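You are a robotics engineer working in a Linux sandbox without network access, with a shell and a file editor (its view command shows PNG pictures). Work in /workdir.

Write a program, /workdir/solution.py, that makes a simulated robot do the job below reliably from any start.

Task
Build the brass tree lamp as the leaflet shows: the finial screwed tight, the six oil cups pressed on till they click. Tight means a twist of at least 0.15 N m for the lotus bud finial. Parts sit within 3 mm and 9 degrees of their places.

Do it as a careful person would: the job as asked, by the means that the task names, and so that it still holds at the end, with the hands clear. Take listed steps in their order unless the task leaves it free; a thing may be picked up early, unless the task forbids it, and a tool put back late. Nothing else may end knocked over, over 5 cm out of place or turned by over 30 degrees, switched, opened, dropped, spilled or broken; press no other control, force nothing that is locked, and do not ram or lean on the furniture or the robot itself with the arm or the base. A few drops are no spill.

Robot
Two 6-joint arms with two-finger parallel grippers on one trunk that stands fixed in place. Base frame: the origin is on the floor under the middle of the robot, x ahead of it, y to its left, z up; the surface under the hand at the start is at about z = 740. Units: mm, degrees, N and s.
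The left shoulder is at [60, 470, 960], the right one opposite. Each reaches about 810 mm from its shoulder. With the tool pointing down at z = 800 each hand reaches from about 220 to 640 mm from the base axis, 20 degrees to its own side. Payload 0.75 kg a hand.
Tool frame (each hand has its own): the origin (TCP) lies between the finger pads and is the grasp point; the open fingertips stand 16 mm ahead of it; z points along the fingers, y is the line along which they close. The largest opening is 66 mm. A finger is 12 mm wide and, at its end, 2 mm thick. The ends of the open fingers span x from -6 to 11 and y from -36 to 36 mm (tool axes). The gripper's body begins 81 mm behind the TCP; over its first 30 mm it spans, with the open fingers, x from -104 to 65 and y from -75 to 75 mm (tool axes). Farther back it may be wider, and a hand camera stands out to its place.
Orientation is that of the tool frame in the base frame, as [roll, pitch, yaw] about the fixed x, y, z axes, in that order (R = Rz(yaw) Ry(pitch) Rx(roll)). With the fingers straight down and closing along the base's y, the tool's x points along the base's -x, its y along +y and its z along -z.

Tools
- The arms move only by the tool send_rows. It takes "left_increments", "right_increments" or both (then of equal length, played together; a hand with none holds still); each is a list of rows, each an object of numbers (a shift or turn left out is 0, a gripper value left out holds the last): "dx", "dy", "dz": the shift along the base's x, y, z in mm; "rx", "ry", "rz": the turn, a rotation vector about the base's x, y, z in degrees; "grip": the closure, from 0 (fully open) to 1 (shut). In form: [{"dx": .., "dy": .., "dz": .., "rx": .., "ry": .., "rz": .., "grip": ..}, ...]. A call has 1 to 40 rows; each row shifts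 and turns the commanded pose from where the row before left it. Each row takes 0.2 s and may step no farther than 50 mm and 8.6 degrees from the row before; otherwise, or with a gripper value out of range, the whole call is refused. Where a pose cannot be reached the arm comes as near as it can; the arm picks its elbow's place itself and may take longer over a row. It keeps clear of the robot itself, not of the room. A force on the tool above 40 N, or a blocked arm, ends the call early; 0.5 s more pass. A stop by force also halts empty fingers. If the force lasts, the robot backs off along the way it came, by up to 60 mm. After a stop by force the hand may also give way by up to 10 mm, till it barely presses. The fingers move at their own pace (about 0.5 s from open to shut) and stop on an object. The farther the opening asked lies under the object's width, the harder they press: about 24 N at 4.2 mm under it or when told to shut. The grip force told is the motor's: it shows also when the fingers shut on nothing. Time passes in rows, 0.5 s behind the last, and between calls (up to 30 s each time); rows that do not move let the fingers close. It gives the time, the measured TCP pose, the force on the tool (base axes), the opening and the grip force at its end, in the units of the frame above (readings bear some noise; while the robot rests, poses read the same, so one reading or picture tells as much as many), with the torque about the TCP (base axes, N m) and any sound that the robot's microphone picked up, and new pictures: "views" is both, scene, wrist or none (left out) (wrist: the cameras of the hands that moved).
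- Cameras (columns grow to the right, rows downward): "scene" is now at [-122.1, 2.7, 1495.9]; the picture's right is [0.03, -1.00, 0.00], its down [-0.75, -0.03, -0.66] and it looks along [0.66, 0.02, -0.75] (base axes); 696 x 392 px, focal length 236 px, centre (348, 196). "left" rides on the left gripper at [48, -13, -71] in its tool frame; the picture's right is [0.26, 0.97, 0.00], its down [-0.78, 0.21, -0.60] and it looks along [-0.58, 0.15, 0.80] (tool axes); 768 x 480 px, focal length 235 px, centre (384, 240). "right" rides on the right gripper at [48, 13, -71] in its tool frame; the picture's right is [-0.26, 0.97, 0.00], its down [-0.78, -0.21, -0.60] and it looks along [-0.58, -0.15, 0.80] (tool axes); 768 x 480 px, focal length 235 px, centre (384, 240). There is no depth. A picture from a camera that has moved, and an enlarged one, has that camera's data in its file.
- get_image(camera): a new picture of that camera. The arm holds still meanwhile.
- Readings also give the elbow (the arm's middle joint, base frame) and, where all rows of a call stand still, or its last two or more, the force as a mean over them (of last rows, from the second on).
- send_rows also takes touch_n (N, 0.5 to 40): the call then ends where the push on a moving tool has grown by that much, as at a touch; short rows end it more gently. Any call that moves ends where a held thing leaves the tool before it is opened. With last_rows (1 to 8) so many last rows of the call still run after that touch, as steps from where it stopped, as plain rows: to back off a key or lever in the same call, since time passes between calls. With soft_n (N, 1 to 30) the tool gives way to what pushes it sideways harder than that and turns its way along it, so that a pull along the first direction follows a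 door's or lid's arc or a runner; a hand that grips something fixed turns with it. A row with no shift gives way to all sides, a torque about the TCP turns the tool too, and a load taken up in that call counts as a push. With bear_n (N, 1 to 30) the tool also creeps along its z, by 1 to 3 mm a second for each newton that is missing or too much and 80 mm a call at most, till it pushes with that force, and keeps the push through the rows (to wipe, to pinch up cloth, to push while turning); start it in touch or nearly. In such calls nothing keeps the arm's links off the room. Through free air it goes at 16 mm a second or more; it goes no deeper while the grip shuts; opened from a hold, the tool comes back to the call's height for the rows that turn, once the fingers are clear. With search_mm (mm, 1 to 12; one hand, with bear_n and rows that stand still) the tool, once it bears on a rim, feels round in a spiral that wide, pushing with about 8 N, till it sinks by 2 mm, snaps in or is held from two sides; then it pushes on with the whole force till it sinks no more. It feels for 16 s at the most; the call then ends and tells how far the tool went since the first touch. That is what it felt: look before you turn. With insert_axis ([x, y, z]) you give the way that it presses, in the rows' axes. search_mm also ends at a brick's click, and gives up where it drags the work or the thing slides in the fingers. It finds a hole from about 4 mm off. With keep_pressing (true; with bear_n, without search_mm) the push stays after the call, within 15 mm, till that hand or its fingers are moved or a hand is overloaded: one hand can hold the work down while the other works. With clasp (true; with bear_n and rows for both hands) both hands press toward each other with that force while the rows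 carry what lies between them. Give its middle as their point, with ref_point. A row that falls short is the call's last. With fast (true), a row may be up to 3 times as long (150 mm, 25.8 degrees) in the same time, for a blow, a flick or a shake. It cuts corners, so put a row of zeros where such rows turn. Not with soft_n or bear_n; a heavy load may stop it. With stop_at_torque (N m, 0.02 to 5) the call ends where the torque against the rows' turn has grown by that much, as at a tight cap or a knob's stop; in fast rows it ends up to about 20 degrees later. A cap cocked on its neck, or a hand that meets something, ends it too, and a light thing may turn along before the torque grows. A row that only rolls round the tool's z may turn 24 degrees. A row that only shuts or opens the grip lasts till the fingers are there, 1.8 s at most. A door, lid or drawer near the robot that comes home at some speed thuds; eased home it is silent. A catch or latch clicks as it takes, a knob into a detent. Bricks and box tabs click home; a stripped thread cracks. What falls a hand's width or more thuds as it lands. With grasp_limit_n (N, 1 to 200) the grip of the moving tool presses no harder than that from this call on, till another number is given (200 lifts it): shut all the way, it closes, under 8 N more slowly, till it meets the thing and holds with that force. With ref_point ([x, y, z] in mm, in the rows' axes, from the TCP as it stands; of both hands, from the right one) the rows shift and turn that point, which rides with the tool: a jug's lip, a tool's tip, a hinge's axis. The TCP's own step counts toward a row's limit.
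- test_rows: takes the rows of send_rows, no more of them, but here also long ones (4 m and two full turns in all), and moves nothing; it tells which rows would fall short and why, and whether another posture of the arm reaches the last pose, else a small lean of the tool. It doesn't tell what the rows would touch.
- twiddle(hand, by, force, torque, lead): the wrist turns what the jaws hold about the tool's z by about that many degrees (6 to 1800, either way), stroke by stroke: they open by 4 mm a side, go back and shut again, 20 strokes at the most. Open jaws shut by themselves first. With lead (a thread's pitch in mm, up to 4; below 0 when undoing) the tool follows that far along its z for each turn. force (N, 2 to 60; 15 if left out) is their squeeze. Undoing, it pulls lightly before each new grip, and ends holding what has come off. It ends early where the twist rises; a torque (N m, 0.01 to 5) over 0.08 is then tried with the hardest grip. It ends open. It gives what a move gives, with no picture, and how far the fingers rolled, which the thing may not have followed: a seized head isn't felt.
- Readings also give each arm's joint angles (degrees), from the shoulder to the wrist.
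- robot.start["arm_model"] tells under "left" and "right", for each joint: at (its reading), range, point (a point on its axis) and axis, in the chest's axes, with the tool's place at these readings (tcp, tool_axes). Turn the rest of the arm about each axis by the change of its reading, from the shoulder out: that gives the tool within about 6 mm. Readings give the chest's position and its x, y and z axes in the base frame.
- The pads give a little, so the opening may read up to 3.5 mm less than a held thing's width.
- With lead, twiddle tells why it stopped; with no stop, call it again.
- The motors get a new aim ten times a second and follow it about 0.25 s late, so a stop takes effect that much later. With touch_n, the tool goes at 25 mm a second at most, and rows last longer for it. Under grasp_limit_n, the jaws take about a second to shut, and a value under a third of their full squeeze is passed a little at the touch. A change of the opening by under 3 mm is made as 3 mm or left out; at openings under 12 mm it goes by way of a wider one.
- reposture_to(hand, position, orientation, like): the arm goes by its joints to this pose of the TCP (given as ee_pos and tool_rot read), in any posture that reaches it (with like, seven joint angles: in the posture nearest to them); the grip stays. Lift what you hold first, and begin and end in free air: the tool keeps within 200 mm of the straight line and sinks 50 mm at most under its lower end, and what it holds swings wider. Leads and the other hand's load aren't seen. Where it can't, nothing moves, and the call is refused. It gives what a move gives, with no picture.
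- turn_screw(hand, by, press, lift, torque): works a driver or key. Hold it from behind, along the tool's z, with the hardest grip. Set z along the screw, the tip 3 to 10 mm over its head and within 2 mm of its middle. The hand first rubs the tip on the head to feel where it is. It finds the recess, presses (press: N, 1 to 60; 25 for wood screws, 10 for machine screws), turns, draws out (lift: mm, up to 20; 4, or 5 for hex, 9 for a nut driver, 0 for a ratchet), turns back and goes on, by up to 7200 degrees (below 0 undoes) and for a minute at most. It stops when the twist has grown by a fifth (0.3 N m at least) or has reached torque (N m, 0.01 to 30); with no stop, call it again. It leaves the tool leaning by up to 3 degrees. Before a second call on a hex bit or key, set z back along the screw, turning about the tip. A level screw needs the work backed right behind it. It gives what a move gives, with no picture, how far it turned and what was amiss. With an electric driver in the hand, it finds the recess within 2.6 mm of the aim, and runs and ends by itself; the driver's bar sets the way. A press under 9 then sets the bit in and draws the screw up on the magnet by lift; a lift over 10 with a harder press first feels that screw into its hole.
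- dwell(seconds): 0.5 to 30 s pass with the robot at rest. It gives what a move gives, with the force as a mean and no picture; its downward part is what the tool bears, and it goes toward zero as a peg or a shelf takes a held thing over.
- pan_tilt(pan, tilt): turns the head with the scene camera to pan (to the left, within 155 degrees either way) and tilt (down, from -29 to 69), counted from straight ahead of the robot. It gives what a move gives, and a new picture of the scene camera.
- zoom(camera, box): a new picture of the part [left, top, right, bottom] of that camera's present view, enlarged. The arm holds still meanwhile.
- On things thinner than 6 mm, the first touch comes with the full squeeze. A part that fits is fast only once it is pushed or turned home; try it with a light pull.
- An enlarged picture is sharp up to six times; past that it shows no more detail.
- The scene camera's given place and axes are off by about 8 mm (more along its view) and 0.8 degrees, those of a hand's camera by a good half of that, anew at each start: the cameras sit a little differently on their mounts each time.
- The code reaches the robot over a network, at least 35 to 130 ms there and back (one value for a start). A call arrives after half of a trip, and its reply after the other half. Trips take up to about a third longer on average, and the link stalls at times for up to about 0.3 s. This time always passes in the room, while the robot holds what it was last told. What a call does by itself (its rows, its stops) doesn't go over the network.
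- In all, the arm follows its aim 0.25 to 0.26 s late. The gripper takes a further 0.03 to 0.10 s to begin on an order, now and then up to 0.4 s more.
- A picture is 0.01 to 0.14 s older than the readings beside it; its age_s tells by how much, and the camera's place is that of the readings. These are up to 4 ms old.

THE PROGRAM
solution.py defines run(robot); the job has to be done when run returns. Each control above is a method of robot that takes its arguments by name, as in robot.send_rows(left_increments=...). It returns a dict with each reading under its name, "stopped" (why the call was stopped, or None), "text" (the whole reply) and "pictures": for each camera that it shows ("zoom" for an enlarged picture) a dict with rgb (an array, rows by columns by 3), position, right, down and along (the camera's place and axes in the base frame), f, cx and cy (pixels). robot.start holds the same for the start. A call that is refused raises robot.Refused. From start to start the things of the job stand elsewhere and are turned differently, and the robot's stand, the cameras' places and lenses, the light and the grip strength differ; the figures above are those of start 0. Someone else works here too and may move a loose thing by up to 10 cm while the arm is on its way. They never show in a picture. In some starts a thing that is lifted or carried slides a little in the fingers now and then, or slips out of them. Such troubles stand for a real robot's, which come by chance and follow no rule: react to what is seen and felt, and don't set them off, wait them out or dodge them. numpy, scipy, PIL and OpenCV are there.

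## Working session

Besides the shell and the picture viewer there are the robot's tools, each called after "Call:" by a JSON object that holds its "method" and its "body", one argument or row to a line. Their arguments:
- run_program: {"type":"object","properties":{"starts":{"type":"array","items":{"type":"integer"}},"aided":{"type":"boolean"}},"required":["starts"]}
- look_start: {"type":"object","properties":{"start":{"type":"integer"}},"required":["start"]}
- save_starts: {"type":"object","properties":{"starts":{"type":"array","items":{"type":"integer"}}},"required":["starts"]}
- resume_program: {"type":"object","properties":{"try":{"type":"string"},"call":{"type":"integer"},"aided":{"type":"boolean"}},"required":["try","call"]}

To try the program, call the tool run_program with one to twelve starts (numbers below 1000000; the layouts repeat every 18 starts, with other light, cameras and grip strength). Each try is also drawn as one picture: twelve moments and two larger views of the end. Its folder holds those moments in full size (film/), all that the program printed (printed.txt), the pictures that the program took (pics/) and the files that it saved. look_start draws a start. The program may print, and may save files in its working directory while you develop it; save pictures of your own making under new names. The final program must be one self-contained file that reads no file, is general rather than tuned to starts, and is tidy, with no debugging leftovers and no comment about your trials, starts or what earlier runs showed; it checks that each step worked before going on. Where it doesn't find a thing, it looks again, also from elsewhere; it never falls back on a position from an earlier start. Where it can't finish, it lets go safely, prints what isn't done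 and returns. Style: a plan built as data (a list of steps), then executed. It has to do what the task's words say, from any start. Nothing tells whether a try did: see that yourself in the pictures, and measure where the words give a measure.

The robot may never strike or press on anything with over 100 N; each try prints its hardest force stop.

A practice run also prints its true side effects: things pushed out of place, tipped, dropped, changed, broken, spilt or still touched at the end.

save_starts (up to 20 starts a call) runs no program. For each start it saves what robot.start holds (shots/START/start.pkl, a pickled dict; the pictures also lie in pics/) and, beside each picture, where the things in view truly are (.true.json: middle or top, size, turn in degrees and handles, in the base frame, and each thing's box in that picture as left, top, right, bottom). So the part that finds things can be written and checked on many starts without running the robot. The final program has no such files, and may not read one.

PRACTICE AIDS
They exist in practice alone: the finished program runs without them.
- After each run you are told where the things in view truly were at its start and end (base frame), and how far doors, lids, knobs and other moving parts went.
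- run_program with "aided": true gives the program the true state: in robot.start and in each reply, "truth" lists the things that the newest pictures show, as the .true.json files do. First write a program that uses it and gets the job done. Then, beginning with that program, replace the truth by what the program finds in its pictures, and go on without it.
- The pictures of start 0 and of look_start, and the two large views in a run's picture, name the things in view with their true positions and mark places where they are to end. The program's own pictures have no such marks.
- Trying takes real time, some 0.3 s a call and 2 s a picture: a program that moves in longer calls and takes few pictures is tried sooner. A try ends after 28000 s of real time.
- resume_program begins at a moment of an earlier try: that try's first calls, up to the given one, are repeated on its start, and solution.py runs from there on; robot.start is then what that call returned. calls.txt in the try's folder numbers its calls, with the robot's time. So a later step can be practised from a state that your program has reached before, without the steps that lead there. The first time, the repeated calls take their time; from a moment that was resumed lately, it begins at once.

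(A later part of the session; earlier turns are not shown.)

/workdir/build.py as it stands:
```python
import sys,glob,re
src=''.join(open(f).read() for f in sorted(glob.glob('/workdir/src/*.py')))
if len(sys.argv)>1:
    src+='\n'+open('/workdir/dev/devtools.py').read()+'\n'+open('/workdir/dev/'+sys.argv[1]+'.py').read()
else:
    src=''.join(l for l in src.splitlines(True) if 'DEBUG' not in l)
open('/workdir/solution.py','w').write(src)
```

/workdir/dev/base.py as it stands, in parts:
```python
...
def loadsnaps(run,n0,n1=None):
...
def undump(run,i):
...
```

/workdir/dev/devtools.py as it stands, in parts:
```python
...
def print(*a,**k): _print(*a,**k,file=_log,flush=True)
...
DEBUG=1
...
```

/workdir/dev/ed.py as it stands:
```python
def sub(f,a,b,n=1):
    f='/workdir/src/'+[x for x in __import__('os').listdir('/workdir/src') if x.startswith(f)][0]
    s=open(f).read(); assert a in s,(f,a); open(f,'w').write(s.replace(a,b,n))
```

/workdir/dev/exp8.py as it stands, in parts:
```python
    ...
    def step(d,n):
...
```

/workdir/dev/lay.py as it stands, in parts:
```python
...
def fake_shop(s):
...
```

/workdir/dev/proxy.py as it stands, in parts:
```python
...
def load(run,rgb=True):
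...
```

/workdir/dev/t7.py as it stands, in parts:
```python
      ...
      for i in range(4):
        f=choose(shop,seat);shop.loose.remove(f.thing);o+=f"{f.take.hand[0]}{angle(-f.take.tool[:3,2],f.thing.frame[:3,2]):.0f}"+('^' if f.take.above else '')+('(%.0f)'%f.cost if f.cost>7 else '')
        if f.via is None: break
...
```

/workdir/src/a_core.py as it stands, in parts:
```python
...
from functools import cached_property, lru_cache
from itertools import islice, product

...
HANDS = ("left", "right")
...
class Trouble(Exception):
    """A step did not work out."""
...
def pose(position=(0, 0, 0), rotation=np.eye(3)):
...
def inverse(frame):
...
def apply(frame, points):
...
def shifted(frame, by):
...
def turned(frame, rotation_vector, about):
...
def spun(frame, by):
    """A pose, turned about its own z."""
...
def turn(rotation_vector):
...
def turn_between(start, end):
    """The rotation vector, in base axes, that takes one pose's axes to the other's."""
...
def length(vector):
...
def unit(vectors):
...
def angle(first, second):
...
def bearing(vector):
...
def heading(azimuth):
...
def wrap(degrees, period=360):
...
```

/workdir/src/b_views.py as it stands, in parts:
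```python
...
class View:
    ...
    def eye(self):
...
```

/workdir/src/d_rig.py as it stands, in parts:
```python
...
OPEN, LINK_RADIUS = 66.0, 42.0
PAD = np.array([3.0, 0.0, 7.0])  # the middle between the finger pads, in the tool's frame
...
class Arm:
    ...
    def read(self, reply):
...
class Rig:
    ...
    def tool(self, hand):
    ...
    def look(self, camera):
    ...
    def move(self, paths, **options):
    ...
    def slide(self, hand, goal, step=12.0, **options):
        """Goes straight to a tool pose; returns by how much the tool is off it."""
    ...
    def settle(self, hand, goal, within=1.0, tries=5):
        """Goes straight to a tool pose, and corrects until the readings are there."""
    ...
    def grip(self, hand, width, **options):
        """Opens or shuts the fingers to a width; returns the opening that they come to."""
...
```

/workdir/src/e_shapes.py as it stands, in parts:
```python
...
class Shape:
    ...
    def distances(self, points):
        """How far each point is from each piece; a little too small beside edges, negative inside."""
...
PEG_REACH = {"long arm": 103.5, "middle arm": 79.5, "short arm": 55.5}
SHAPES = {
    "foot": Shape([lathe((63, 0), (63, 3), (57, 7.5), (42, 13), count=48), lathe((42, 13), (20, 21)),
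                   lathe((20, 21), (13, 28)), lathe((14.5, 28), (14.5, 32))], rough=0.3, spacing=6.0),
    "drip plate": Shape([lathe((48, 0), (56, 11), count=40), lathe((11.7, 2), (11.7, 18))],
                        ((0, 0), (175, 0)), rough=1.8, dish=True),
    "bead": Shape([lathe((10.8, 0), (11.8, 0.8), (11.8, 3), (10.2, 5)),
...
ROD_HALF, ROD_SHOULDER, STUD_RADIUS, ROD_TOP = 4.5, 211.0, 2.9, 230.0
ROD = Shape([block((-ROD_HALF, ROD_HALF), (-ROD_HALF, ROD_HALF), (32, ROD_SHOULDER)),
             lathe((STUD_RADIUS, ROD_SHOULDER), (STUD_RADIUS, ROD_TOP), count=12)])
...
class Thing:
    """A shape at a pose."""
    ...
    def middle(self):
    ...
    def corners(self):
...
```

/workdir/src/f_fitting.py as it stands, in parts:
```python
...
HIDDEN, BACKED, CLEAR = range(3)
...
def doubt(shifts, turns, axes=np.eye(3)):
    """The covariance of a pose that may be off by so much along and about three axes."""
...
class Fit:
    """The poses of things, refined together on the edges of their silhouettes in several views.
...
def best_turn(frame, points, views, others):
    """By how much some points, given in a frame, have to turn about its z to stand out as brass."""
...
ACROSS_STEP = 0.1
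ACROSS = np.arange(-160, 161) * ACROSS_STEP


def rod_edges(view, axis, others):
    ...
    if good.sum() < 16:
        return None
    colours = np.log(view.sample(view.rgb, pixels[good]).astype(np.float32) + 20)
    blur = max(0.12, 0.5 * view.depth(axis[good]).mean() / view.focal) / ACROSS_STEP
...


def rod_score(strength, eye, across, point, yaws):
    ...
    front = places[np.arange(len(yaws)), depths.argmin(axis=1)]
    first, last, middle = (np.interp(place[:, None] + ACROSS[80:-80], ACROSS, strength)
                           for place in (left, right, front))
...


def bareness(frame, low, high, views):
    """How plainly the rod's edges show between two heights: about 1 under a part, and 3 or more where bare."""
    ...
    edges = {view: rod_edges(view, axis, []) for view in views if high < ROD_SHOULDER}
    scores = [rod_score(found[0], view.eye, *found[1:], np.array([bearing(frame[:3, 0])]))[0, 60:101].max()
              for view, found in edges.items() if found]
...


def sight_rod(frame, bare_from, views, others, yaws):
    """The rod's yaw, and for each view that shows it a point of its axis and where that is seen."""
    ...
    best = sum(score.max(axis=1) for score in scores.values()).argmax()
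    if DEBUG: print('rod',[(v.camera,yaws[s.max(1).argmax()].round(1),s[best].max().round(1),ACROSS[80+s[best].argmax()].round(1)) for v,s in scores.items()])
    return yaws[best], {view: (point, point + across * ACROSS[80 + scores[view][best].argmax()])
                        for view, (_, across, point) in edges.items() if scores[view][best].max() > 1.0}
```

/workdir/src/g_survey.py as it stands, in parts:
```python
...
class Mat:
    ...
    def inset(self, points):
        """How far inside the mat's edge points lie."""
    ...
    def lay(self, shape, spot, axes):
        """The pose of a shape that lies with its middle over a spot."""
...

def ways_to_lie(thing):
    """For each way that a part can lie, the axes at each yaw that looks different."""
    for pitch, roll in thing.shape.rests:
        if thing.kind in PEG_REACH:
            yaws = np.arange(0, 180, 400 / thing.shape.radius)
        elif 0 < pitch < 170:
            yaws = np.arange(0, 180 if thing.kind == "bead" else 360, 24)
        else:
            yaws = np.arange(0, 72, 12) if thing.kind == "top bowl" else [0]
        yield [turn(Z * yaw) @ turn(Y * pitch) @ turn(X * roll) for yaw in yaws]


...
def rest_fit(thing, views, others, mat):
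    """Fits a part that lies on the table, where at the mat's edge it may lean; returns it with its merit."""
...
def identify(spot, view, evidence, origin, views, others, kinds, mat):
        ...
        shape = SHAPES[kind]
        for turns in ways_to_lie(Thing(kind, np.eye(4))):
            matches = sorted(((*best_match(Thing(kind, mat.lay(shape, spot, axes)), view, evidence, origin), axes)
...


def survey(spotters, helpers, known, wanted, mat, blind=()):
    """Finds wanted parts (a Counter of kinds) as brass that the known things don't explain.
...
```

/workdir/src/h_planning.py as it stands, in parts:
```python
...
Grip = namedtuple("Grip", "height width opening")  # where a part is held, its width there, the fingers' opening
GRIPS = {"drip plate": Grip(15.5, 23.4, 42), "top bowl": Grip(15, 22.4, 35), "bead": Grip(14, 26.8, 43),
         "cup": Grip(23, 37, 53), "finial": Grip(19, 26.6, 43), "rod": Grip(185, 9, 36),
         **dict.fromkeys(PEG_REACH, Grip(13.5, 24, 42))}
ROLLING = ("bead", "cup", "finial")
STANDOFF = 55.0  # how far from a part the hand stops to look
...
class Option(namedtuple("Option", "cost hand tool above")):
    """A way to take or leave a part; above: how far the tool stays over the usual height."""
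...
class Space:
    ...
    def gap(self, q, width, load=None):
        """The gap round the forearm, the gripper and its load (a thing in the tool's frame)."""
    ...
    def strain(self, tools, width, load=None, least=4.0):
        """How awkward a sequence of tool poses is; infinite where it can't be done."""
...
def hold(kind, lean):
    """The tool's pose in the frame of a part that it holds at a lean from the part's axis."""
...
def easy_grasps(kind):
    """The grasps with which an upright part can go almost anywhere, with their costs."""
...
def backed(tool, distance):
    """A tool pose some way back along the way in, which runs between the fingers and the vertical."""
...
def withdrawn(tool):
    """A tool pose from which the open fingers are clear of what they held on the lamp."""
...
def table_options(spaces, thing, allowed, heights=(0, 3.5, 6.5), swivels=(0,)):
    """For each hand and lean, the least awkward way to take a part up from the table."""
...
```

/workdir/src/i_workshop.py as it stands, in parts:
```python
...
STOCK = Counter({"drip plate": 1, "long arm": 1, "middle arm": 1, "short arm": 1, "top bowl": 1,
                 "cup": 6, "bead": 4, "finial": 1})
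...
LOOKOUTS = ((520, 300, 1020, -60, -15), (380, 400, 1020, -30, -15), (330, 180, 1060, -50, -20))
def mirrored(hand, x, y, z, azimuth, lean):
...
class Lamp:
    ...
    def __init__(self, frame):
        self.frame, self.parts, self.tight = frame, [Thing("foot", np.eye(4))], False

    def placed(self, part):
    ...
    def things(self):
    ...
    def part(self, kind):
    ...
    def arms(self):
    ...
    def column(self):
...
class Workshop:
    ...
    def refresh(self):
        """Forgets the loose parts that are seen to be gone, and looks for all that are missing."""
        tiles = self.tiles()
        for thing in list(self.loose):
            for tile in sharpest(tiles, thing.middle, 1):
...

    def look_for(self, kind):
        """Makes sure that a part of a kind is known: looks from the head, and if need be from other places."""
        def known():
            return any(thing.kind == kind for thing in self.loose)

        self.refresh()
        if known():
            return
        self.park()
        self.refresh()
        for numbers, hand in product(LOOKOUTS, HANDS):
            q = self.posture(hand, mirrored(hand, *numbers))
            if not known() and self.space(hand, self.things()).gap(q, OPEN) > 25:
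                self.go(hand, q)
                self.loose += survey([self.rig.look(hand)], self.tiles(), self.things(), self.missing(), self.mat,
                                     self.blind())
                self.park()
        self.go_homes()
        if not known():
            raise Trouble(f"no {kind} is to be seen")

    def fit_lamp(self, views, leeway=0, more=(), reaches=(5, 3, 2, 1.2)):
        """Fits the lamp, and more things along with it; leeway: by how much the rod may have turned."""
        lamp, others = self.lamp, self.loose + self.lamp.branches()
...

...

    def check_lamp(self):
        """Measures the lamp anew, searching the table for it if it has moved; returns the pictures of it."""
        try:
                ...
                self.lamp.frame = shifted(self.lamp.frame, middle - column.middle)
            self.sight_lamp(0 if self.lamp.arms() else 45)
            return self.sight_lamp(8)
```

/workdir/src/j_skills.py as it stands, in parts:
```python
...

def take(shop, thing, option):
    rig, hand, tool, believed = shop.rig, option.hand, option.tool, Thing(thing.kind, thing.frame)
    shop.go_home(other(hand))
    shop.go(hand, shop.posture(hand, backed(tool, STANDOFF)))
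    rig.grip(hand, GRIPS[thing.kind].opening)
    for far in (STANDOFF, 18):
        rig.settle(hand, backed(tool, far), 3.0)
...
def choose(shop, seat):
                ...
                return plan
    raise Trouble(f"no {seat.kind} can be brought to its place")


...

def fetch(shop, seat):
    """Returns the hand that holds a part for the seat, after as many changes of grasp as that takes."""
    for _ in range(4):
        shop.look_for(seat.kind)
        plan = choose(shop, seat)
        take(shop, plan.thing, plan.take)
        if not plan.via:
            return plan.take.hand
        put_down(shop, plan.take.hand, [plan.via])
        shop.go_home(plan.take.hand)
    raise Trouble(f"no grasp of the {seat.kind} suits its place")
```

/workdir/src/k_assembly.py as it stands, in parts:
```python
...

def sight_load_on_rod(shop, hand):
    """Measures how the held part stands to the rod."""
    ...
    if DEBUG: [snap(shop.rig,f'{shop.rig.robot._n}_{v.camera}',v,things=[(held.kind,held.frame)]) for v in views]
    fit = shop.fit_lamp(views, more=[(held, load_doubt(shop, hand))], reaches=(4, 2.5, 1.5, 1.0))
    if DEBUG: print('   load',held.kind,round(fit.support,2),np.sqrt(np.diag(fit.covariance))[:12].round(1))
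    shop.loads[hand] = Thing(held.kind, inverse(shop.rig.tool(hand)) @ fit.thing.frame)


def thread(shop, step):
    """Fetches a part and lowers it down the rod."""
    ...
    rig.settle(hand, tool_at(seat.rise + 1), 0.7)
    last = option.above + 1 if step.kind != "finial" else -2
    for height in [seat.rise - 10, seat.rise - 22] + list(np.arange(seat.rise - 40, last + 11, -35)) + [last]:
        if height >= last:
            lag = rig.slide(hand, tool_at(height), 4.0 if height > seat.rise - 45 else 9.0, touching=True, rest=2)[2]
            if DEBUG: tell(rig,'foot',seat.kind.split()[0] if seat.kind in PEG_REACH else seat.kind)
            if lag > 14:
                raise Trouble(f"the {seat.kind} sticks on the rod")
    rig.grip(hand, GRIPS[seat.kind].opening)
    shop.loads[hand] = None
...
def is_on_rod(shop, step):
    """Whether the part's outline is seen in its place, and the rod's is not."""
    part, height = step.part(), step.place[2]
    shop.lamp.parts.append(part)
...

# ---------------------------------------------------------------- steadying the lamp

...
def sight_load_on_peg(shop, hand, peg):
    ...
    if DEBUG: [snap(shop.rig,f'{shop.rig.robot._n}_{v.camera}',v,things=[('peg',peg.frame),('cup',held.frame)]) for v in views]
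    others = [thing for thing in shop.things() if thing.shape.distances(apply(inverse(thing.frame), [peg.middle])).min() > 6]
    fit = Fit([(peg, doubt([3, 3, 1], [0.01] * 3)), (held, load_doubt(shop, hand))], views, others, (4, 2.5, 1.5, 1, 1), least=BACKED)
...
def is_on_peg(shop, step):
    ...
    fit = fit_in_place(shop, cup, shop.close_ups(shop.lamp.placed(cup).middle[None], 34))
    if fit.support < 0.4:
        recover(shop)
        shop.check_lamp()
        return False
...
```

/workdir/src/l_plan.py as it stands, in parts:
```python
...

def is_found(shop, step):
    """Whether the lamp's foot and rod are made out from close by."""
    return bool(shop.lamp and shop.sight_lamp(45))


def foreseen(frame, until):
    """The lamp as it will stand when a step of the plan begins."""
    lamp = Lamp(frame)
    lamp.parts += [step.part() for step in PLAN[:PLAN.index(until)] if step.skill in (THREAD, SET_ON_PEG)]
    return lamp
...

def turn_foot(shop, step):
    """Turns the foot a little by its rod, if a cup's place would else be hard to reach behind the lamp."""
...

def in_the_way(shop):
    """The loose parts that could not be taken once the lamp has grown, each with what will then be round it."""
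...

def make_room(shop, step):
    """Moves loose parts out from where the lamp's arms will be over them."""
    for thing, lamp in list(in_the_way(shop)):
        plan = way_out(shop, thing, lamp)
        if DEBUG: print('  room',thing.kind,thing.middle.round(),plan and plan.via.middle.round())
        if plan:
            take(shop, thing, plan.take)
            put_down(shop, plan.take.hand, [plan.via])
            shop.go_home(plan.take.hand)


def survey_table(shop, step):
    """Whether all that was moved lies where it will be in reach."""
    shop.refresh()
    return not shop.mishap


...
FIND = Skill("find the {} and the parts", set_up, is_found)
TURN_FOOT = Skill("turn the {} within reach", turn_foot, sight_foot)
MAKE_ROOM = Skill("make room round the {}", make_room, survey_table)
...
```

```bash
cd /workdir && export OMP_NUM_THREADS=1 && cat > /tmp/e.py <<'EOF'
import sys,re;sys.path.insert(0,'dev')
from ed import sub
def between(f,a,b,new):
    import os
    f='/workdir/src/'+[x for x in os.listdir('/workdir/src') if x.startswith(f)][0];s=open(f).read();i=s.index(a);j=s.index(b,i);open(f,'w').write(s[:i]+new+s[j:])
between('i','    def fit_lamp(','    def check_lamp','''    def rod_marks(self, views, leeway=0, hiding=()):
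        """Where the views show the rod; its turn is measured too, within a leeway."""
        lamp = self.lamp
        yaw, marks = sight_rod(lamp.frame, lamp.bare_from, views, lamp.branches() + list(hiding),
                               bearing(lamp.frame[:3, 0]) + np.arange(-leeway, leeway + 0.1, 0.5))
        if marks:
            lamp.frame = pose(lamp.frame[:3, 3], turn(Z * yaw))
        return marks

    def fit_lamp(self, views, reaches, marks=None, more=()):
        """Fits the lamp's place, and more things along with it."""
        lamp, others = self.lamp, self.loose + self.lamp.branches()
        fit = Fit([(lamp.column(), doubt([3, 3, 1], [0.01] * 3))] + list(more), views,
                  others + [Thing("rod", lamp.frame, Shape(ROD.pieces[:1]))] * int(lamp.bare_from < 100), reaches, marks)
        if DEBUG: print('   lamp',fit.things[0].frame[:3,3],round(bearing(lamp.frame[:3,0]),1),len(views),len(marks or ()),fit.found.round(),fit.sought,fit.values.round(1))
        if fit.found[0] < 0.3 * (fit.sought[0] - 50):
            raise Trouble("the lamp is not where it was")
        lamp.frame = pose(fit.things[0].frame[:3, 3], lamp.frame[:3, :3])
        return fit

    def fit_arms(self, views):
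        """Measures how the arms stand; what goes beyond their play is a turn of the whole lamp."""
        lamp = self.lamp
        others = self.loose + [lamp.placed(part) for part in lamp.parts if part.kind not in PEG_REACH]
        fit = Fit([(lamp.placed(arm), doubt([1, 1, 1], [0.4, 0.4, 4])) for arm in lamp.arms()], views, others,
                  (6, 4, 2.5, 1.5))
        if DEBUG: print('   arms',[round(bearing(t.frame[:3,0]),1) for t in fit.things],fit.found.round(),fit.sought,fit.values.round(1))
        swing = np.mean([wrap(bearing(seen.frame[:3, 0]) - bearing(lamp.frame[:3, 0]), 90) for seen in fit.things])
        lamp.frame = spun(lamp.frame, swing if abs(swing) > 4 else 0)
        for arm, seen in zip(lamp.arms(), fit.things):
            lamp.swing(arm, seen)

    def sight_lamp(self, leeway):
        """Measures the lamp's place and turn, by its arms or else by its rod; returns the pictures of it."""
        lamp = self.lamp
        views = self.close_ups(apply(lamp.frame, [Z * 10, Z * ROD_TOP]), 45)
        if lamp.arms():
            points = np.concatenate([arm.points() for arm in lamp.arms()])
            by = best_turn(lamp.frame, points[np.hypot(*points.T[:2]) > 40], views, self.loose + [lamp.column()])
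            lamp.frame = spun(lamp.frame, by if abs(by) > 5 else 0)
        self.fit_lamp(views, (8, 5, 3, 2))
        self.fit_lamp(views, (3, 2, 1.2), self.rod_marks(views, 0 if lamp.arms() else leeway))
        if lamp.arms():
            self.fit_arms(views)
        return views

''')
sub('i','''        """Measures the lamp anew, searching the table for it if it has moved; returns the pictures of it."""''','''        """Sights the lamp, searching the table for it if it has moved."""''')
sub('i','''self.sight_lamp(0 if self.lamp.arms() else 45)''','''self.sight_lamp(45)''')
sub('i','''        tiles = self.tiles()
        for thing in list(self.loose):''','''        tiles, needed = self.tiles(), STOCK - Counter(part.kind for part in self.lamp.parts)
        self.loose = [thing for thing in self.loose if thing.kind in needed]
        for thing in list(self.loose):''')
sub('f','''ACROSS = np.arange(-160, 161) * ACROSS_STEP
''','''ACROSS = np.arange(-160, 161) * ACROSS_STEP
SHIFTS = np.arange(-35, 36) * ACROSS_STEP  # how far off its believed place the rod is sought
''')
sub('f','place[:, None] + ACROSS[80:-80]','place[:, None] + SHIFTS')
sub('f','[0, 60:101].max()','[0, np.abs(SHIFTS) <= 2].max()')
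sub('f','ACROSS[80+s[best].argmax()]','SHIFTS[s[best].argmax()]')
sub('f','''ACROSS[80 + scores[view][best].argmax()])''','''SHIFTS[scores[view][best].argmax()])''')
sub('f','''scores[view][best].max() > 1.0}''','''scores[view][best].max() > 2.5}''')
sub('k','''    fit = shop.fit_lamp(views, more=[(held, load_doubt(shop, hand))], reaches=(4, 2.5, 1.5, 1.0))
''','''    fit = shop.fit_lamp(views, (4, 2.5, 1.5, 1.0), shop.rod_marks(views, hiding=[held]), [(held, load_doubt(shop, hand))])
''')
between('k','    part, height = step.part(), step.place[2]','# ---------------------------------------------------------------- steadying','''    lamp, part, height = shop.lamp, step.part(), step.place[2]
    before = list(lamp.parts)
    lamp.parts += [part] * (step.kind not in PEG_REACH)  # it would hide some of the lamp
    try:
        views = shop.check_lamp()
    finally:
        lamp.parts = before
    support = fit_in_place(shop, part, views).support
    bare = bareness(lamp.frame, height + 2, height + (24 if step.kind == "bead" else 15), views)
    if DEBUG: print('   bare',round(bare,2),'score',round(support-bare/10,2))
    if support - bare / 10 < (0.24 if shop.mishap else 0.16):
        return False
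    lamp.parts.append(part)
    if lamp.arms():
        shop.fit_arms(views)
    return True


''')
between('k','    last = option.above + 1 if','    rig.grip(hand, GRIPS[seat.kind].opening)','''    last = option.above + 1 if step.kind != "finial" else -2
    heights = [seat.rise - down for down in (10, 20, 29, *range(55, 200, 35)) if seat.rise - down > last + 4]
    for height in heights + [last]:
        lower(shop, hand, tool_at(height), 4.0 if height > seat.rise - 35 else 9.0)
''')
sub('k','''def thread(shop, step):''','''def lower(shop, hand, tool, step):
    """Brings the held part down the rod to a pose of the tool, swaying and turning it where it catches."""
    rig, kind = shop.rig, shop.loads[hand].kind
    lag = rig.slide(hand, tool, step, touching=True, rest=2)[2]
    for size in (1.0, 1.7):
        if lag > 6:
            if DEBUG: print('   wiggle',kind,size,lag)
            low, centre = shifted(tool, Z * max(lag - 8, 0)), shop.held(hand).middle
            sways = [shifted(turned(low, size * (heading(90 - angle_) + 4 * Z * np.sin(np.radians(angle_ / 2))), centre),
                             1.5 * size * heading(angle_)) for angle_ in range(0, 721, 45)]
            rig.move({hand: [shop.posture(hand, sway) for sway in sways]}, touching=True)
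            lag = rig.slide(hand, tool, step, touching=True, rest=2)[2]
    if lag > 6:
        raise Trouble(f"the {kind} sticks on the rod")


def thread(shop, step):''')
sub('k','''            sways = [shifted(turned(low, size * (heading(90 - angle_) + 4 * Z * np.sin(np.radians(angle_ / 2))), centre),
                             1.5 * size * heading(angle_)) for angle_ in range(0, 721, 45)]''','''            sways = [shifted(turned(low, size * (heading(-phase) + 4 * Z * heading(phase / 2)[1]), centre),
                             1.5 * size * heading(phase)) for phase in range(0, 721, 45)]''')
sub('k','''    if DEBUG: print('   load',held.kind,round(fit.support,2),np.sqrt(np.diag(fit.covariance))[:12].round(1))
''','''    if DEBUG: print('   load',held.kind,round(fit.support,2),np.sqrt(np.diag(fit.covariance))[:12].round(1))
''')
# look closely
sub('j','''    if fit.support < 0.4:
        shop.loose.remove(thing)
''','''    if thing.kind in ROLLING and 0.15 < fit.support < 0.62:
        rival = max((rest_fit(Thing(kind, shop.mat.lay(SHAPES[kind], fit.thing.middle, axes)), views, others, shop.mat)
                     for kind in ROLLING for turns in ways_to_lie(kind) for axes in turns), key=lambda fit: fit.merit)
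        if DEBUG: print('   rival',rival.thing.kind,round(rival.thing.tilt),round(rival.support,2),round(rival.merit))
        if rival.merit > 1.2 * fit.merit and rival.support > 0.5:
            shop.loose[shop.loose.index(thing)] = rival.thing
            raise Trouble(f"what was taken for a {thing.kind} looks different from close by")
    if fit.support < 0.4:
        shop.loose.remove(thing)
''')
sub('g','''def ways_to_lie(thing):''','''def ways_to_lie(kind):''')
sub('g','''thing.shape.rests:
        if thing.kind in PEG_REACH:
            yaws = np.arange(0, 180, 400 / thing.shape.radius)''','''SHAPES[kind].rests:
        if kind in PEG_REACH:
            yaws = np.arange(0, 180, 400 / SHAPES[kind].radius)''')
sub('g','180 if thing.kind == "bead"','180 if kind == "bead"')
sub('g','12) if thing.kind == "top bowl"','12) if kind == "top bowl"')
sub('g','ways_to_lie(Thing(kind, np.eye(4)))','ways_to_lie(kind)')
between('l','def is_found','def foreseen','''def is_found(shop, step):
    """Whether the lamp's foot and rod are made out from close by."""
    if shop.lamp:
        shop.sight_lamp(45)
        shop.lamp.first_frame = shop.lamp.frame
    return bool(shop.lamp)


''')
sub('i','''self.frame, self.parts, self.tight = frame, [Thing("foot", np.eye(4))], False''','''self.frame = self.first_frame = frame
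        self.parts, self.tight = [Thing("foot", np.eye(4))], False''')
between('l','def turn_foot','def in_the_way','''def twist_rod(shop, by):
    """Turns the foot by its rod, taking some of its weight meanwhile."""
    rig, frame, opening = shop.rig, shop.lamp.frame, GRIPS["rod"].opening
    spaces, options = shop.spaces([thing for thing in shop.things() if thing.kind != "rod"]), []
    for hand, lean, face in product(HANDS, (25, 40, 55, 70), range(0, 360, 90)):
        tools = [spun(frame, face + part) @ hold("rod", lean) for part in np.linspace(0, by + 3 * np.sign(by), 8)]
        cost = spaces[hand].strain([withdrawn(tools[0]), tools[0], tools[-1], withdrawn(tools[-1])], opening)
        options.append(Option(cost, hand, tools, 0))
    cost, hand, tools, _ = min(options)
    if cost == np.inf:
        return
    shop.go(hand, shop.posture(hand, withdrawn(tools[0])))
    shop.sight_lamp(0)
    if length((shop.lamp.frame - frame)[:3, 3]) > 4:
        raise Trouble("the foot is not where it was")
    rig.settle(hand, tools[0])
    if abs(rig.grip(hand, 0) - GRIPS["rod"].width) > 4:
        raise Trouble("the rod is not properly in the fingers")
    rig.move({hand: [shop.posture(hand, shifted(tool, Z * 1.5)) for tool in tools]}, push=-4, rest=2)
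    if DEBUG: print('   twisted',by,(rig.tool(hand)-tools[-1])[:3,3],turn_between(tools[-1],rig.tool(hand)),rig.arms[hand].width)
    rig.slide(hand, tools[-1], touching=True)
    rig.grip(hand, opening)
    shop.lamp.frame = spun(frame, by / 2)
    rig.slide(hand, withdrawn(tools[-1]))
    shop.go_home(hand)


def turn_foot(shop, step):
    """Turns the foot a little, if a cup's place would else be hard to reach behind the lamp."""
    first = shop.lamp.first_frame
    goal = min((0, 12, -12, 22, -22), key=lambda by: trouble_with_cups(shop, spun(first, by)) + abs(by) / 12)
    if DEBUG: print('  turn',goal)
    for _ in range(3):
        rest = goal - turn_between(first, shop.lamp.frame)[2]
        if abs(rest) > 5:
            twist_rod(shop, rest)
            shop.sight_lamp(25)


def stands_free(shop, step):
    """Whether the foot is seen to stand there; the job is tried however far it has followed."""
    return bool(shop.check_lamp())


''')
sub('l','turn_foot, sight_foot','turn_foot, stands_free')
EOF
python3 /tmp/e.py; grep -n "class Thing" -A32 src/e_shapes.py; grep -n '"peg"' src/e_shapes.py; grep -h "   load" runs/035*/log.txt | awk '{k=$2; s=($3~/^[0-9]/)?$3:$4; a[k]=a[k]" "s} END{for(k in a) print k,a[k]}' | while read k r; do echo $k $(echo $r | tr ' ' '\n' | sort -n | head -8); done
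```

```text
136:class Thing:
137-    """A shape at a pose."""
138-
139-    def __init__(self, kind, frame, shape=None):
140-        self.kind, self.frame, self.shape = kind, frame, shape or SHAPES[kind]
141-
142-    @property
143-    def middle(self):
144-        return apply(self.frame, self.shape.middle)
145-
146-    @property
147-    def tilt(self):
148-        return angle(self.frame[:3, 2], Z)
149-
150-    @property
151-    def face(self):
152-        return Thing(self.kind, self.frame, self.shape.face) if self.tilt < 90 else self
153-
154-    def corners(self):
155-        return apply(self.frame, self.shape.corners)
156-
157-    def points(self):
158-        return apply(self.frame, self.shape.points)
109:    "peg": Shape([lathe(*profile) - Z * 16 for profile in ARM_END]),
drip 0.6 0.62 0.65 0.66 0.67 0.69 0.7 0.72
short 0.55 0.56 0.57 0.58 0.6 0.61 0.62 0.64
middle 0.49 0.57 0.59 0.6 0.6 0.6 0.62 0.63
long 0.57 0.58 0.59 0.59 0.61 0.61 0.61 0.61
bead 0.35 0.35 0.37 0.38 0.45 0.56 0.56 0.57
top 0.54 0.55 0.55 0.55 0.55 0.56 0.57 0.57
```

```bash
cd /workdir && export OMP_NUM_THREADS=1 && cat >> dev/ed.py <<'EOF'
def between(f,a,b,new):
    import os
    f='/workdir/src/'+[x for x in os.listdir('/workdir/src') if x.startswith(f)][0];s=open(f).read();i=s.index(a);j=s.index(b,i) if b else len(s);open(f,'w').write(s[:i]+new+s[j:])
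EOF
cat > /tmp/e.py <<'EOF'
import sys,re;sys.path.insert(0,'dev')
from ed import *
sub('h','''"rod": Grip(185, 9, 36),
''','''"rod": Grip(185, 9, 36),
         "peg": Grip(12, 6.5, 30),
''')
sub('h','''
         "peg": Grip(12, 6.5, 30),
         **dict''',''' "peg": Grip(12, 6.5, 30),
         **dict''')
sub('j','''def take(shop, thing, option):
    rig, hand, tool, believed''','''def close_in(shop, thing, option, opening):
    """Brings the open fingers round a loose part, looking at it twice on the way; returns the tool's pose."""
    rig, hand, tool, believed''')
sub('j','''    rig.grip(hand, GRIPS[thing.kind].opening)
    for far in''','''    rig.grip(hand, opening)
    for far in''')
sub('j','''    shop.loose.remove(thing)
    shop.loads[hand] = squared_up''','''    shop.loose.remove(thing)
    return tool


def take(shop, thing, option):
    rig, hand = shop.rig, option.hand
    tool = close_in(shop, thing, option, GRIPS[thing.kind].opening)
    shop.loads[hand] = squared_up''')
sub('j','''    raise Trouble(f"no {seat.kind} can be brought to its place")
''','''    return None
''')
sub('j','''def fetch(shop, seat):''','''def trailing(arm, peg, pull):
    """The poses that an arm goes through when it is dragged by a peg."""
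    tail, frames = peg + 1.4 * (arm.middle - peg), []
    for head in np.linspace(peg, peg + pull, 12):
        tail = head + unit((tail - head) * [1, 1, 0]) * 1.4 * PEG_REACH[arm.kind]
        swing = bearing(tail - head) - bearing(arm.middle - peg)
        frames.append(shifted(turned(arm.frame, Z * swing, peg), head - peg))
    return [Thing(arm.kind, frame) for frame in frames]


def plan_dragging(shop, arm):
    """A grasp of one of an arm's pegs, and a pull after which its hub can be taken."""
    others, pulls = shop.things(but=arm), []
    spaces, taken = shop.spaces(others), KDTree(np.concatenate([thing.points() for thing in others]))
    for side in (1, -1):
        peg = Thing("peg", pose(apply(arm.frame, [side * PEG_REACH[arm.kind], 0, 16])))
        for option, azimuth, far in product(table_options(spaces, peg, list(product(HANDS, (20, 35, 50))), [0]).values(),
                                            range(0, 360, 15), (60, 90, 120)):
            way = trailing(arm, peg.frame[:3, 3], far * heading(azimuth))
            room = min(taken.query(thing.corners())[0].min() for thing in way[2:])
            if room > 8 and shop.mat.inset(way[-1].middle) > 25:
                pulls.append((option.cost + 30 / room + far / 100, len(pulls), option, far * heading(azimuth), way[-1]))
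    for _, _, option, pull, end in sorted(pulls)[:150]:
        tools = between(option.tool, shifted(option.tool, pull), 4)
        if spaces[option.hand].strain(tools + [backed(tools[-1], STANDOFF)], GRIPS["peg"].opening) < np.inf \\
                and len(table_options(spaces, end, easy_grasps(arm.kind), [0])) > 1:
            return option, pull
    raise Trouble(f"no hand can get at the {arm.kind}")


def drag(shop, arm):
    """Pulls an arm whose hub no hand can get at to a better place by one of its pegs."""
    rig, (option, pull) = shop.rig, plan_dragging(shop, arm)
    if DEBUG: print('  drag',option.hand,pull)
    end = shifted(close_in(shop, arm, option, GRIPS["peg"].opening), pull)
    rig.grip(option.hand, 0)
    rig.slide(option.hand, shifted(end, Z), 6.0, touching=True)
    rig.grip(option.hand, GRIPS["peg"].opening)
    rig.slide(option.hand, backed(end, STANDOFF))
    shop.go_home(option.hand)


def fetch(shop, seat):''')
sub('j','''        plan = choose(shop, seat)
        take(shop''','''        plan = choose(shop, seat)
        if not plan and seat.kind in PEG_REACH:
            drag(shop, next(thing for thing in shop.loose if thing.kind == seat.kind))
            continue
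        if not plan:
            break
        take(shop''')
sub('j','''f"no grasp of the {seat.kind} suits its place"''','''f"no {seat.kind} can be brought to its place"''')
between('l','def make_room','def survey_table','''def make_room(shop, step):
    """Moves loose parts out from where the lamp's arms will be over them."""
    for thing, lamp in list(in_the_way(shop)):
        plan = way_out(shop, thing, lamp)
        if DEBUG: print('  room',thing.kind,thing.middle.round(),plan and plan.via.middle.round())
        if plan:
            take(shop, thing, plan.take)
            put_down(shop, plan.take.hand, [plan.via])
            shop.go_home(plan.take.hand)
        elif thing.kind in PEG_REACH:
            drag(shop, thing)
            shop.look_for(thing.kind)
            return make_room(shop, step)


''')
sub('k','''def sight_load_on_rod(shop, hand):''','''def find_load(shop, hand, views):
    """Looks for the held part as it was taken, and else where it may have slid or pivoted to."""
    tool, held = shop.rig.tool(hand), shop.held(hand)

    def fitted(pivot, sunk):
        frame = shifted(turned(held.frame, tool[:3, 1] * pivot, apply(tool, PAD)), -Z * sunk)
        return Fit([(Thing(held.kind, frame), load_doubt(shop, hand))], views, shop.things(), (4, 2.5, 1.5, 1),
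                   least=BACKED)

    fit = fitted(0, 0)
    if DEBUG: print('   find',held.kind,round(fit.support,2),fit.sought,fit.values[:6].round(1))
    if fit.support < 0.45:
        best = max(starmap(fitted, product((0, -10, 10, -22, 22), (-4, 0, 4, 8))), key=lambda fit: fit.support)
        if DEBUG: print('   refind',round(best.support,2),(best.thing.middle-held.middle).round(1),round(best.thing.tilt-held.tilt))
        fit = best if best.support > fit.support + 0.1 else fit
    shop.loads[hand] = Thing(held.kind, inverse(tool) @ fit.thing.frame)
    if fit.support < 0.25 or fit.thing.tilt > 9:
        raise Trouble(f"the {held.kind} has shifted in the fingers")
    return fit.thing


def sight_load_on_rod(shop, hand):''')
sub('k','''    fit = shop.fit_lamp(views, (4''','''    held = find_load(shop, hand, views)
    fit = shop.fit_lamp(views, (4''')
sub('k','''    others = [thing for thing in shop.things() if thing.shape.distances(''','''    held = find_load(shop, hand, views)
    others = [thing for thing in shop.things() if thing.shape.distances(''')
sub('a','islice, product','islice, product, starmap')
EOF
python3 /tmp/e.py; sed -i "s/f=choose(shop,seat);shop.loose/f=choose(shop,seat)\n        if not f: raise Trouble\n        shop.loose/" dev/t7.py; cat > /tmp/t.py <<'EOF'
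import sys;sys.path.insert(0,'/workdir/dev')
from lay import *
shop=fake_shop(17);f0=shop.lamp.frame;f0=pose(f0[:3,3],turn(Z*(45+(bearing(f0[:3,0])-45)%90)));shop.lamp.frame=spun(f0,-22)
th=[t for t in shop.loose if t.kind=='short arm'][0];t0=time.time()
o,p=plan_dragging(shop,th);print(o.hand,o.cost,o.tool[:3,3],angle(-o.tool[:3,2],Z),p,time.time()-t0)
e=trailing(th,apply(o.tool,PAD),p)[-1];print(e.middle,bearing(e.frame[:3,0]));shop.loose.remove(th);shop.loose.append(e)
for t,l in in_the_way(shop): print(t.kind,way_out(shop,t,l))
EOF
python3 /tmp/t.py; sed -n 100,112p src/e_shapes.py
```

```text
right 1.428186770877459 [ 640.71 -100.24  783.95] 34.999999999999986 [-51.96 -30.     0.  ] 2.0105183124542236
[618.47 -81.77 761.  ] -120.74292764371887
short arm Fetch(cost=np.float64(8.307869249927053), thing=<base.Thing object at 0x7f8751e4dcd0>, take=Option(cost=np.float64(2.730938909205315), hand='right', tool=array([[ -0.33,  -0.86,   0.39, 616.72],
       [ -0.55,   0.51,   0.66, -84.72],
       [ -0.77,   0.  ,  -0.64, 768.8 ],
       [  0.  ,   0.  ,   0.  ,   1.  ]]), above=0), via=<base.Thing object at 0x7f8751e9e810>)
    "top bowl": Shape([np.concatenate([lathe((25.5, 0)), lathe((33.8 + 2.3 * np.cos(np.arange(40) * np.pi / 4), 12),
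                                                               count=40)]), lathe((11.2, 2), (11.2, 16))],
                      ((0, 0), (173, 0)), rough=0.4, dish=True),
    "finial": Shape([lathe((11.2, 0), (11.2, 3), (8, 5.3)),
                     lathe((8, 5.3), (13.2, 13), (13.2, 25), (2.8, 39)),
                     lathe((2.8, 39), (0.8, 46))], ((90, 0), (120, 0), (0, 0)), rough=0.2),
    "cup": Shape([lathe((11, 0), (11, 1.7), (7.5, 5)), lathe((7.5, 5), (7.5, 9)),
                  lathe((7.5, 9), (15.8, 14.3), (17.8, 17.5), (18.7, 21.5), (18.7, 27.2))],
                 ((0, 0), (70, 0), (180, 0)), rough=0.2),
    "peg": Shape([lathe(*profile) - Z * 16 for profile in ARM_END]),
    **{kind: cross_arm(reach) for kind, reach in PEG_REACH.items()}}
ROD_HALF, ROD_SHOULDER, STUD_RADIUS, ROD_TOP = 4.5, 211.0, 2.9, 230.0
ROD = Shape([block((-ROD_HALF, ROD_HALF), (-ROD_HALF, ROD_HALF), (32, ROD_SHOULDER)),
```

```bash
cd /workdir && export OMP_NUM_THREADS=1 && cat > /tmp/e.py <<'EOF'
import sys,re;sys.path.insert(0,'dev')
from ed import *
between('l','def make_room','def survey_table','''def make_room(shop, step):
    """Moves loose parts out from where the lamp's arms will be over them."""
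    for thing, lamp in list(in_the_way(shop)):
        if thing.kind in PEG_REACH and not way_out(shop, thing, lamp):
            drag(shop, thing)
            thing = shop.look_for(thing.kind)[0]
        plan = thing in shop.loose and way_out(shop, thing, lamp)
        if DEBUG: print('  room',thing.kind,thing.middle.round(),plan and plan.via.middle.round())
        if plan:
            take(shop, thing, plan.take)
            put_down(shop, plan.take.hand, [plan.via])
            shop.go_home(plan.take.hand)


''')
between('i','    def look_for','    def rod_marks','''    def look_for(self, kind):
        """The loose parts of a kind; looks from the head, and if there is none, from other places."""
        def known():
            return [thing for thing in self.loose if thing.kind == kind]

        self.refresh()
        if known():
            return known()
        self.park()
        self.refresh()
        for numbers, hand in product(LOOKOUTS, HANDS):
            q = self.posture(hand, mirrored(hand, *numbers))
            if not known() and self.space(hand, self.things()).gap(q, OPEN) > 25:
                self.go(hand, q)
                self.loose += survey([self.rig.look(hand)], self.tiles(), self.things(), self.missing(), self.mat,
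                                     self.blind())
                self.park()
        self.go_homes()
        if not known():
            raise Trouble(f"no {kind} is to be seen")
        return known()

''')
sub('j','''        shop.look_for(seat.kind)
        plan = choose(shop, seat)
        if not plan and seat.kind in PEG_REACH:
            drag(shop, next(thing for thing in shop.loose if thing.kind == seat.kind))''','''        things = shop.look_for(seat.kind)
        plan = choose(shop, seat)
        if not plan and seat.kind in PEG_REACH:
            drag(shop, things[0])''')
sub('j','''    shop.go(hand, shop.posture(hand, backed(tool, STANDOFF)))
    rig.grip(hand, opening)''','''    shop.go(hand, shop.posture(hand, backed(tool, STANDOFF)))
    rig.grip(hand, opening)''')
EOF
python3 /tmp/e.py; python3 build.py exp7; cat > /tmp/t.py <<'EOF'
import sys;sys.path.insert(0,'/workdir/dev')
from base import *
import base
base.DEBUG=1
def snap(*a,**k): pass
base.snap=snap
for run,i,n0,n1 in (('035_start21',10,380,470),('035_start18',12,480,560)):
  shop=undump(run,i);V=loadsnaps(run,n0,n1);L={e['n']:e['r'] for e in load(run,rgb=False) if 'r' in e and 'left_ee_pos' in e['r']};shop.rig.robot=type('R',(),{'_n':0})
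  for n in sorted({v.n for v in V if v.things[0].middle[2]>950 and not getattr(v,'check',0)}):
    views=[v for v in V if v.n==n];[a.read(L[max(k for k in L if k<=n)]) for a in shop.rig.arms.values()];held=views[0].things[0];hand=min(HANDS,key=lambda h:length(shop.rig.tool(h)[:3,3]-held.middle))
    shop.loads[hand]=Thing(held.kind,inverse(shop.rig.tool(hand))@held.frame);shop.close_ups=lambda *a:views;shop.lamp.frame=undump(run,i).lamp.frame
    if i==10: shop.lamp.frame=pose(shop.lamp.frame[:3,3],turn(Z*88.5))
    print(n,[v.camera for v in views]);sight_load_on_rod(shop,hand)
EOF
python3 /tmp/t.py | sed 's/np.float64//g; s/array//g; s/  */ /g' | cut -c1-150 | head -40
```

```text
397 ['right', 'scene', 'left']
 find bead 0.76 [116.] [ 0.6 -0.4 -0.5 0.5 0.1 0. ]
rod [('right', (88.5), (5.1), (0.1)), ('scene', (88.5), (7.8), (0.4)), ('left', (88.5), (7.0), (0.6))]
 lamp [458.75 25.58 749.79] 88.5 3 3 [14. 97.] [ 31. 115.] [ 0.5 -0.2 0.2 -0. -0. -0. 0.2 0.1 -0.1 0.1 0.1 0. 0.5 -0.5 -0.6 -0.1 0.1 0.1]
 load bead 0.75 [0.3 0.7 0.9 0. 0. 0. 0.4 0.7 0.4 1.1 0.5 0.5]
405 ['right', 'left', 'scene']
 find bead 0.71 [110.] [ 0.6 -2.5 -1.3 0.9 0.1 0. ]
rod [('right', (88.5), (5.6), (0.1)), ('left', (88.5), (6.8), (0.5)), ('scene', (88.5), (8.3), (0.5))]
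 lamp [458.69 25.69 749.95] 88.5 3 3 [15. 93.] [ 34. 113.] [ 0.4 -0.1 0.4 0. -0. -0. 0.2 -0.4 -0.2 -0.4 0. -0. 0.4 -0.4 0.1 0.1 -0.6 -0. ]
 load bead 0.73 [0.3 0.7 0.9 0. 0. 0. 0.4 0.7 0.4 1.1 0.5 0.5]
456 ['right', 'left', 'scene']
 find bead 0.77 [120.] [ 0.3 -0.3 -0.6 -1.3 0.3 -0. ]
rod [('right', (88.5), (5.1), (0.2)), ('scene', (88.5), (7.3), (0.5))]
 lamp [457.72 25.45 749.71] 88.5 3 2 [29. 76.] [74. 86.] [-0.6 -0.3 0.2 0. -0. 0. 0.1 -0.3 -0.4 -0.6 0.1 -0. -0.2 -0.3 0. -0.1 -0.8 -0.9]
 load bead 0.75 [0.5 0.6 0.8 0. 0. 0. 0.4 0.5 0.7 1. 0.5 0.5]
464 ['right', 'scene', 'left']
 find bead 0.77 [115.] [ 0.1 -0.1 0.3 0.1 -0. -0. ]
rod [('right', (88.5), (4.6), (0.2)), ('scene', (88.5), (6.2), (0.5))]
 lamp [457.52 25.42 749.89] 88.5 3 2 [39. 90.] [ 87. 101.] [-0.7 -0.4 0.3 0. 0. 0. -0.1 -0.2 -0.3 -0.4 0.1 -0. -0.4 -0.3 -0.9 -0.9 0.1 -0. ]
 load bead 0.77 [0.5 0.5 0.9 0. 0. 0. 0.4 0.4 0.7 1. 0.5 0.5]
505 ['right', 'left', 'scene']
 find top bowl 0.62 [278.] [ 0.7 -0. -1.1 0.6 0.9 -0.1]
 lamp [464.74 140.93 750.21] 87.0 3 0 [ 54. 102.] [ 71. 172.] [-0.3 -0.3 0.2 0. -0. -0. 0.2 0. -0.2 0.3 0.2 -0. 0.2 0.2 -0. 0. -0.6 -0.5]
 load top bowl 0.55 [0.5 0.5 0.8 0. 0. 0. 0.6 0.4 0.6 0.6 0.6 0.5]
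509 ['right', 'left', 'scene']
 find top bowl 0.63 [275.] [ 0.1 0. -0.3 -0.1 0. -0.1]
 lamp [464.51 140.79 750.04] 87.0 3 0 [53. 97.] [ 72. 164.] [-0.5 -0.4 -0. 0. -0. -0. 0.2 -0.1 -0.1 0.3 0.2 -0. 0.1 0.2 -0. -0. -0.5 -0.4]
 load top bowl 0.54 [0.5 0.5 0.8 0. 0. 0. 0.6 0.4 0.6 0.6 0.7 0.5]
548 ['right', 'left']
 find finial 0.64 [86.] [ 3.7 1.9 1.1 0.3 -0.5 -0. ]
 lamp [464.58 141.63 750.06] 87.0 2 0 [ 5. 73.] [ 7. 86.] [-0.5 0.4 0. -0. -0. 0. 2. 1.1 0.4 -0.1 0.1 -0. 0.2 0.5 0. -0.1]
 load finial 0.72 [1.5 2.8 1. 0. 0. 0. 0.9 0.7 0.5 1. 1.6 0.5]
```

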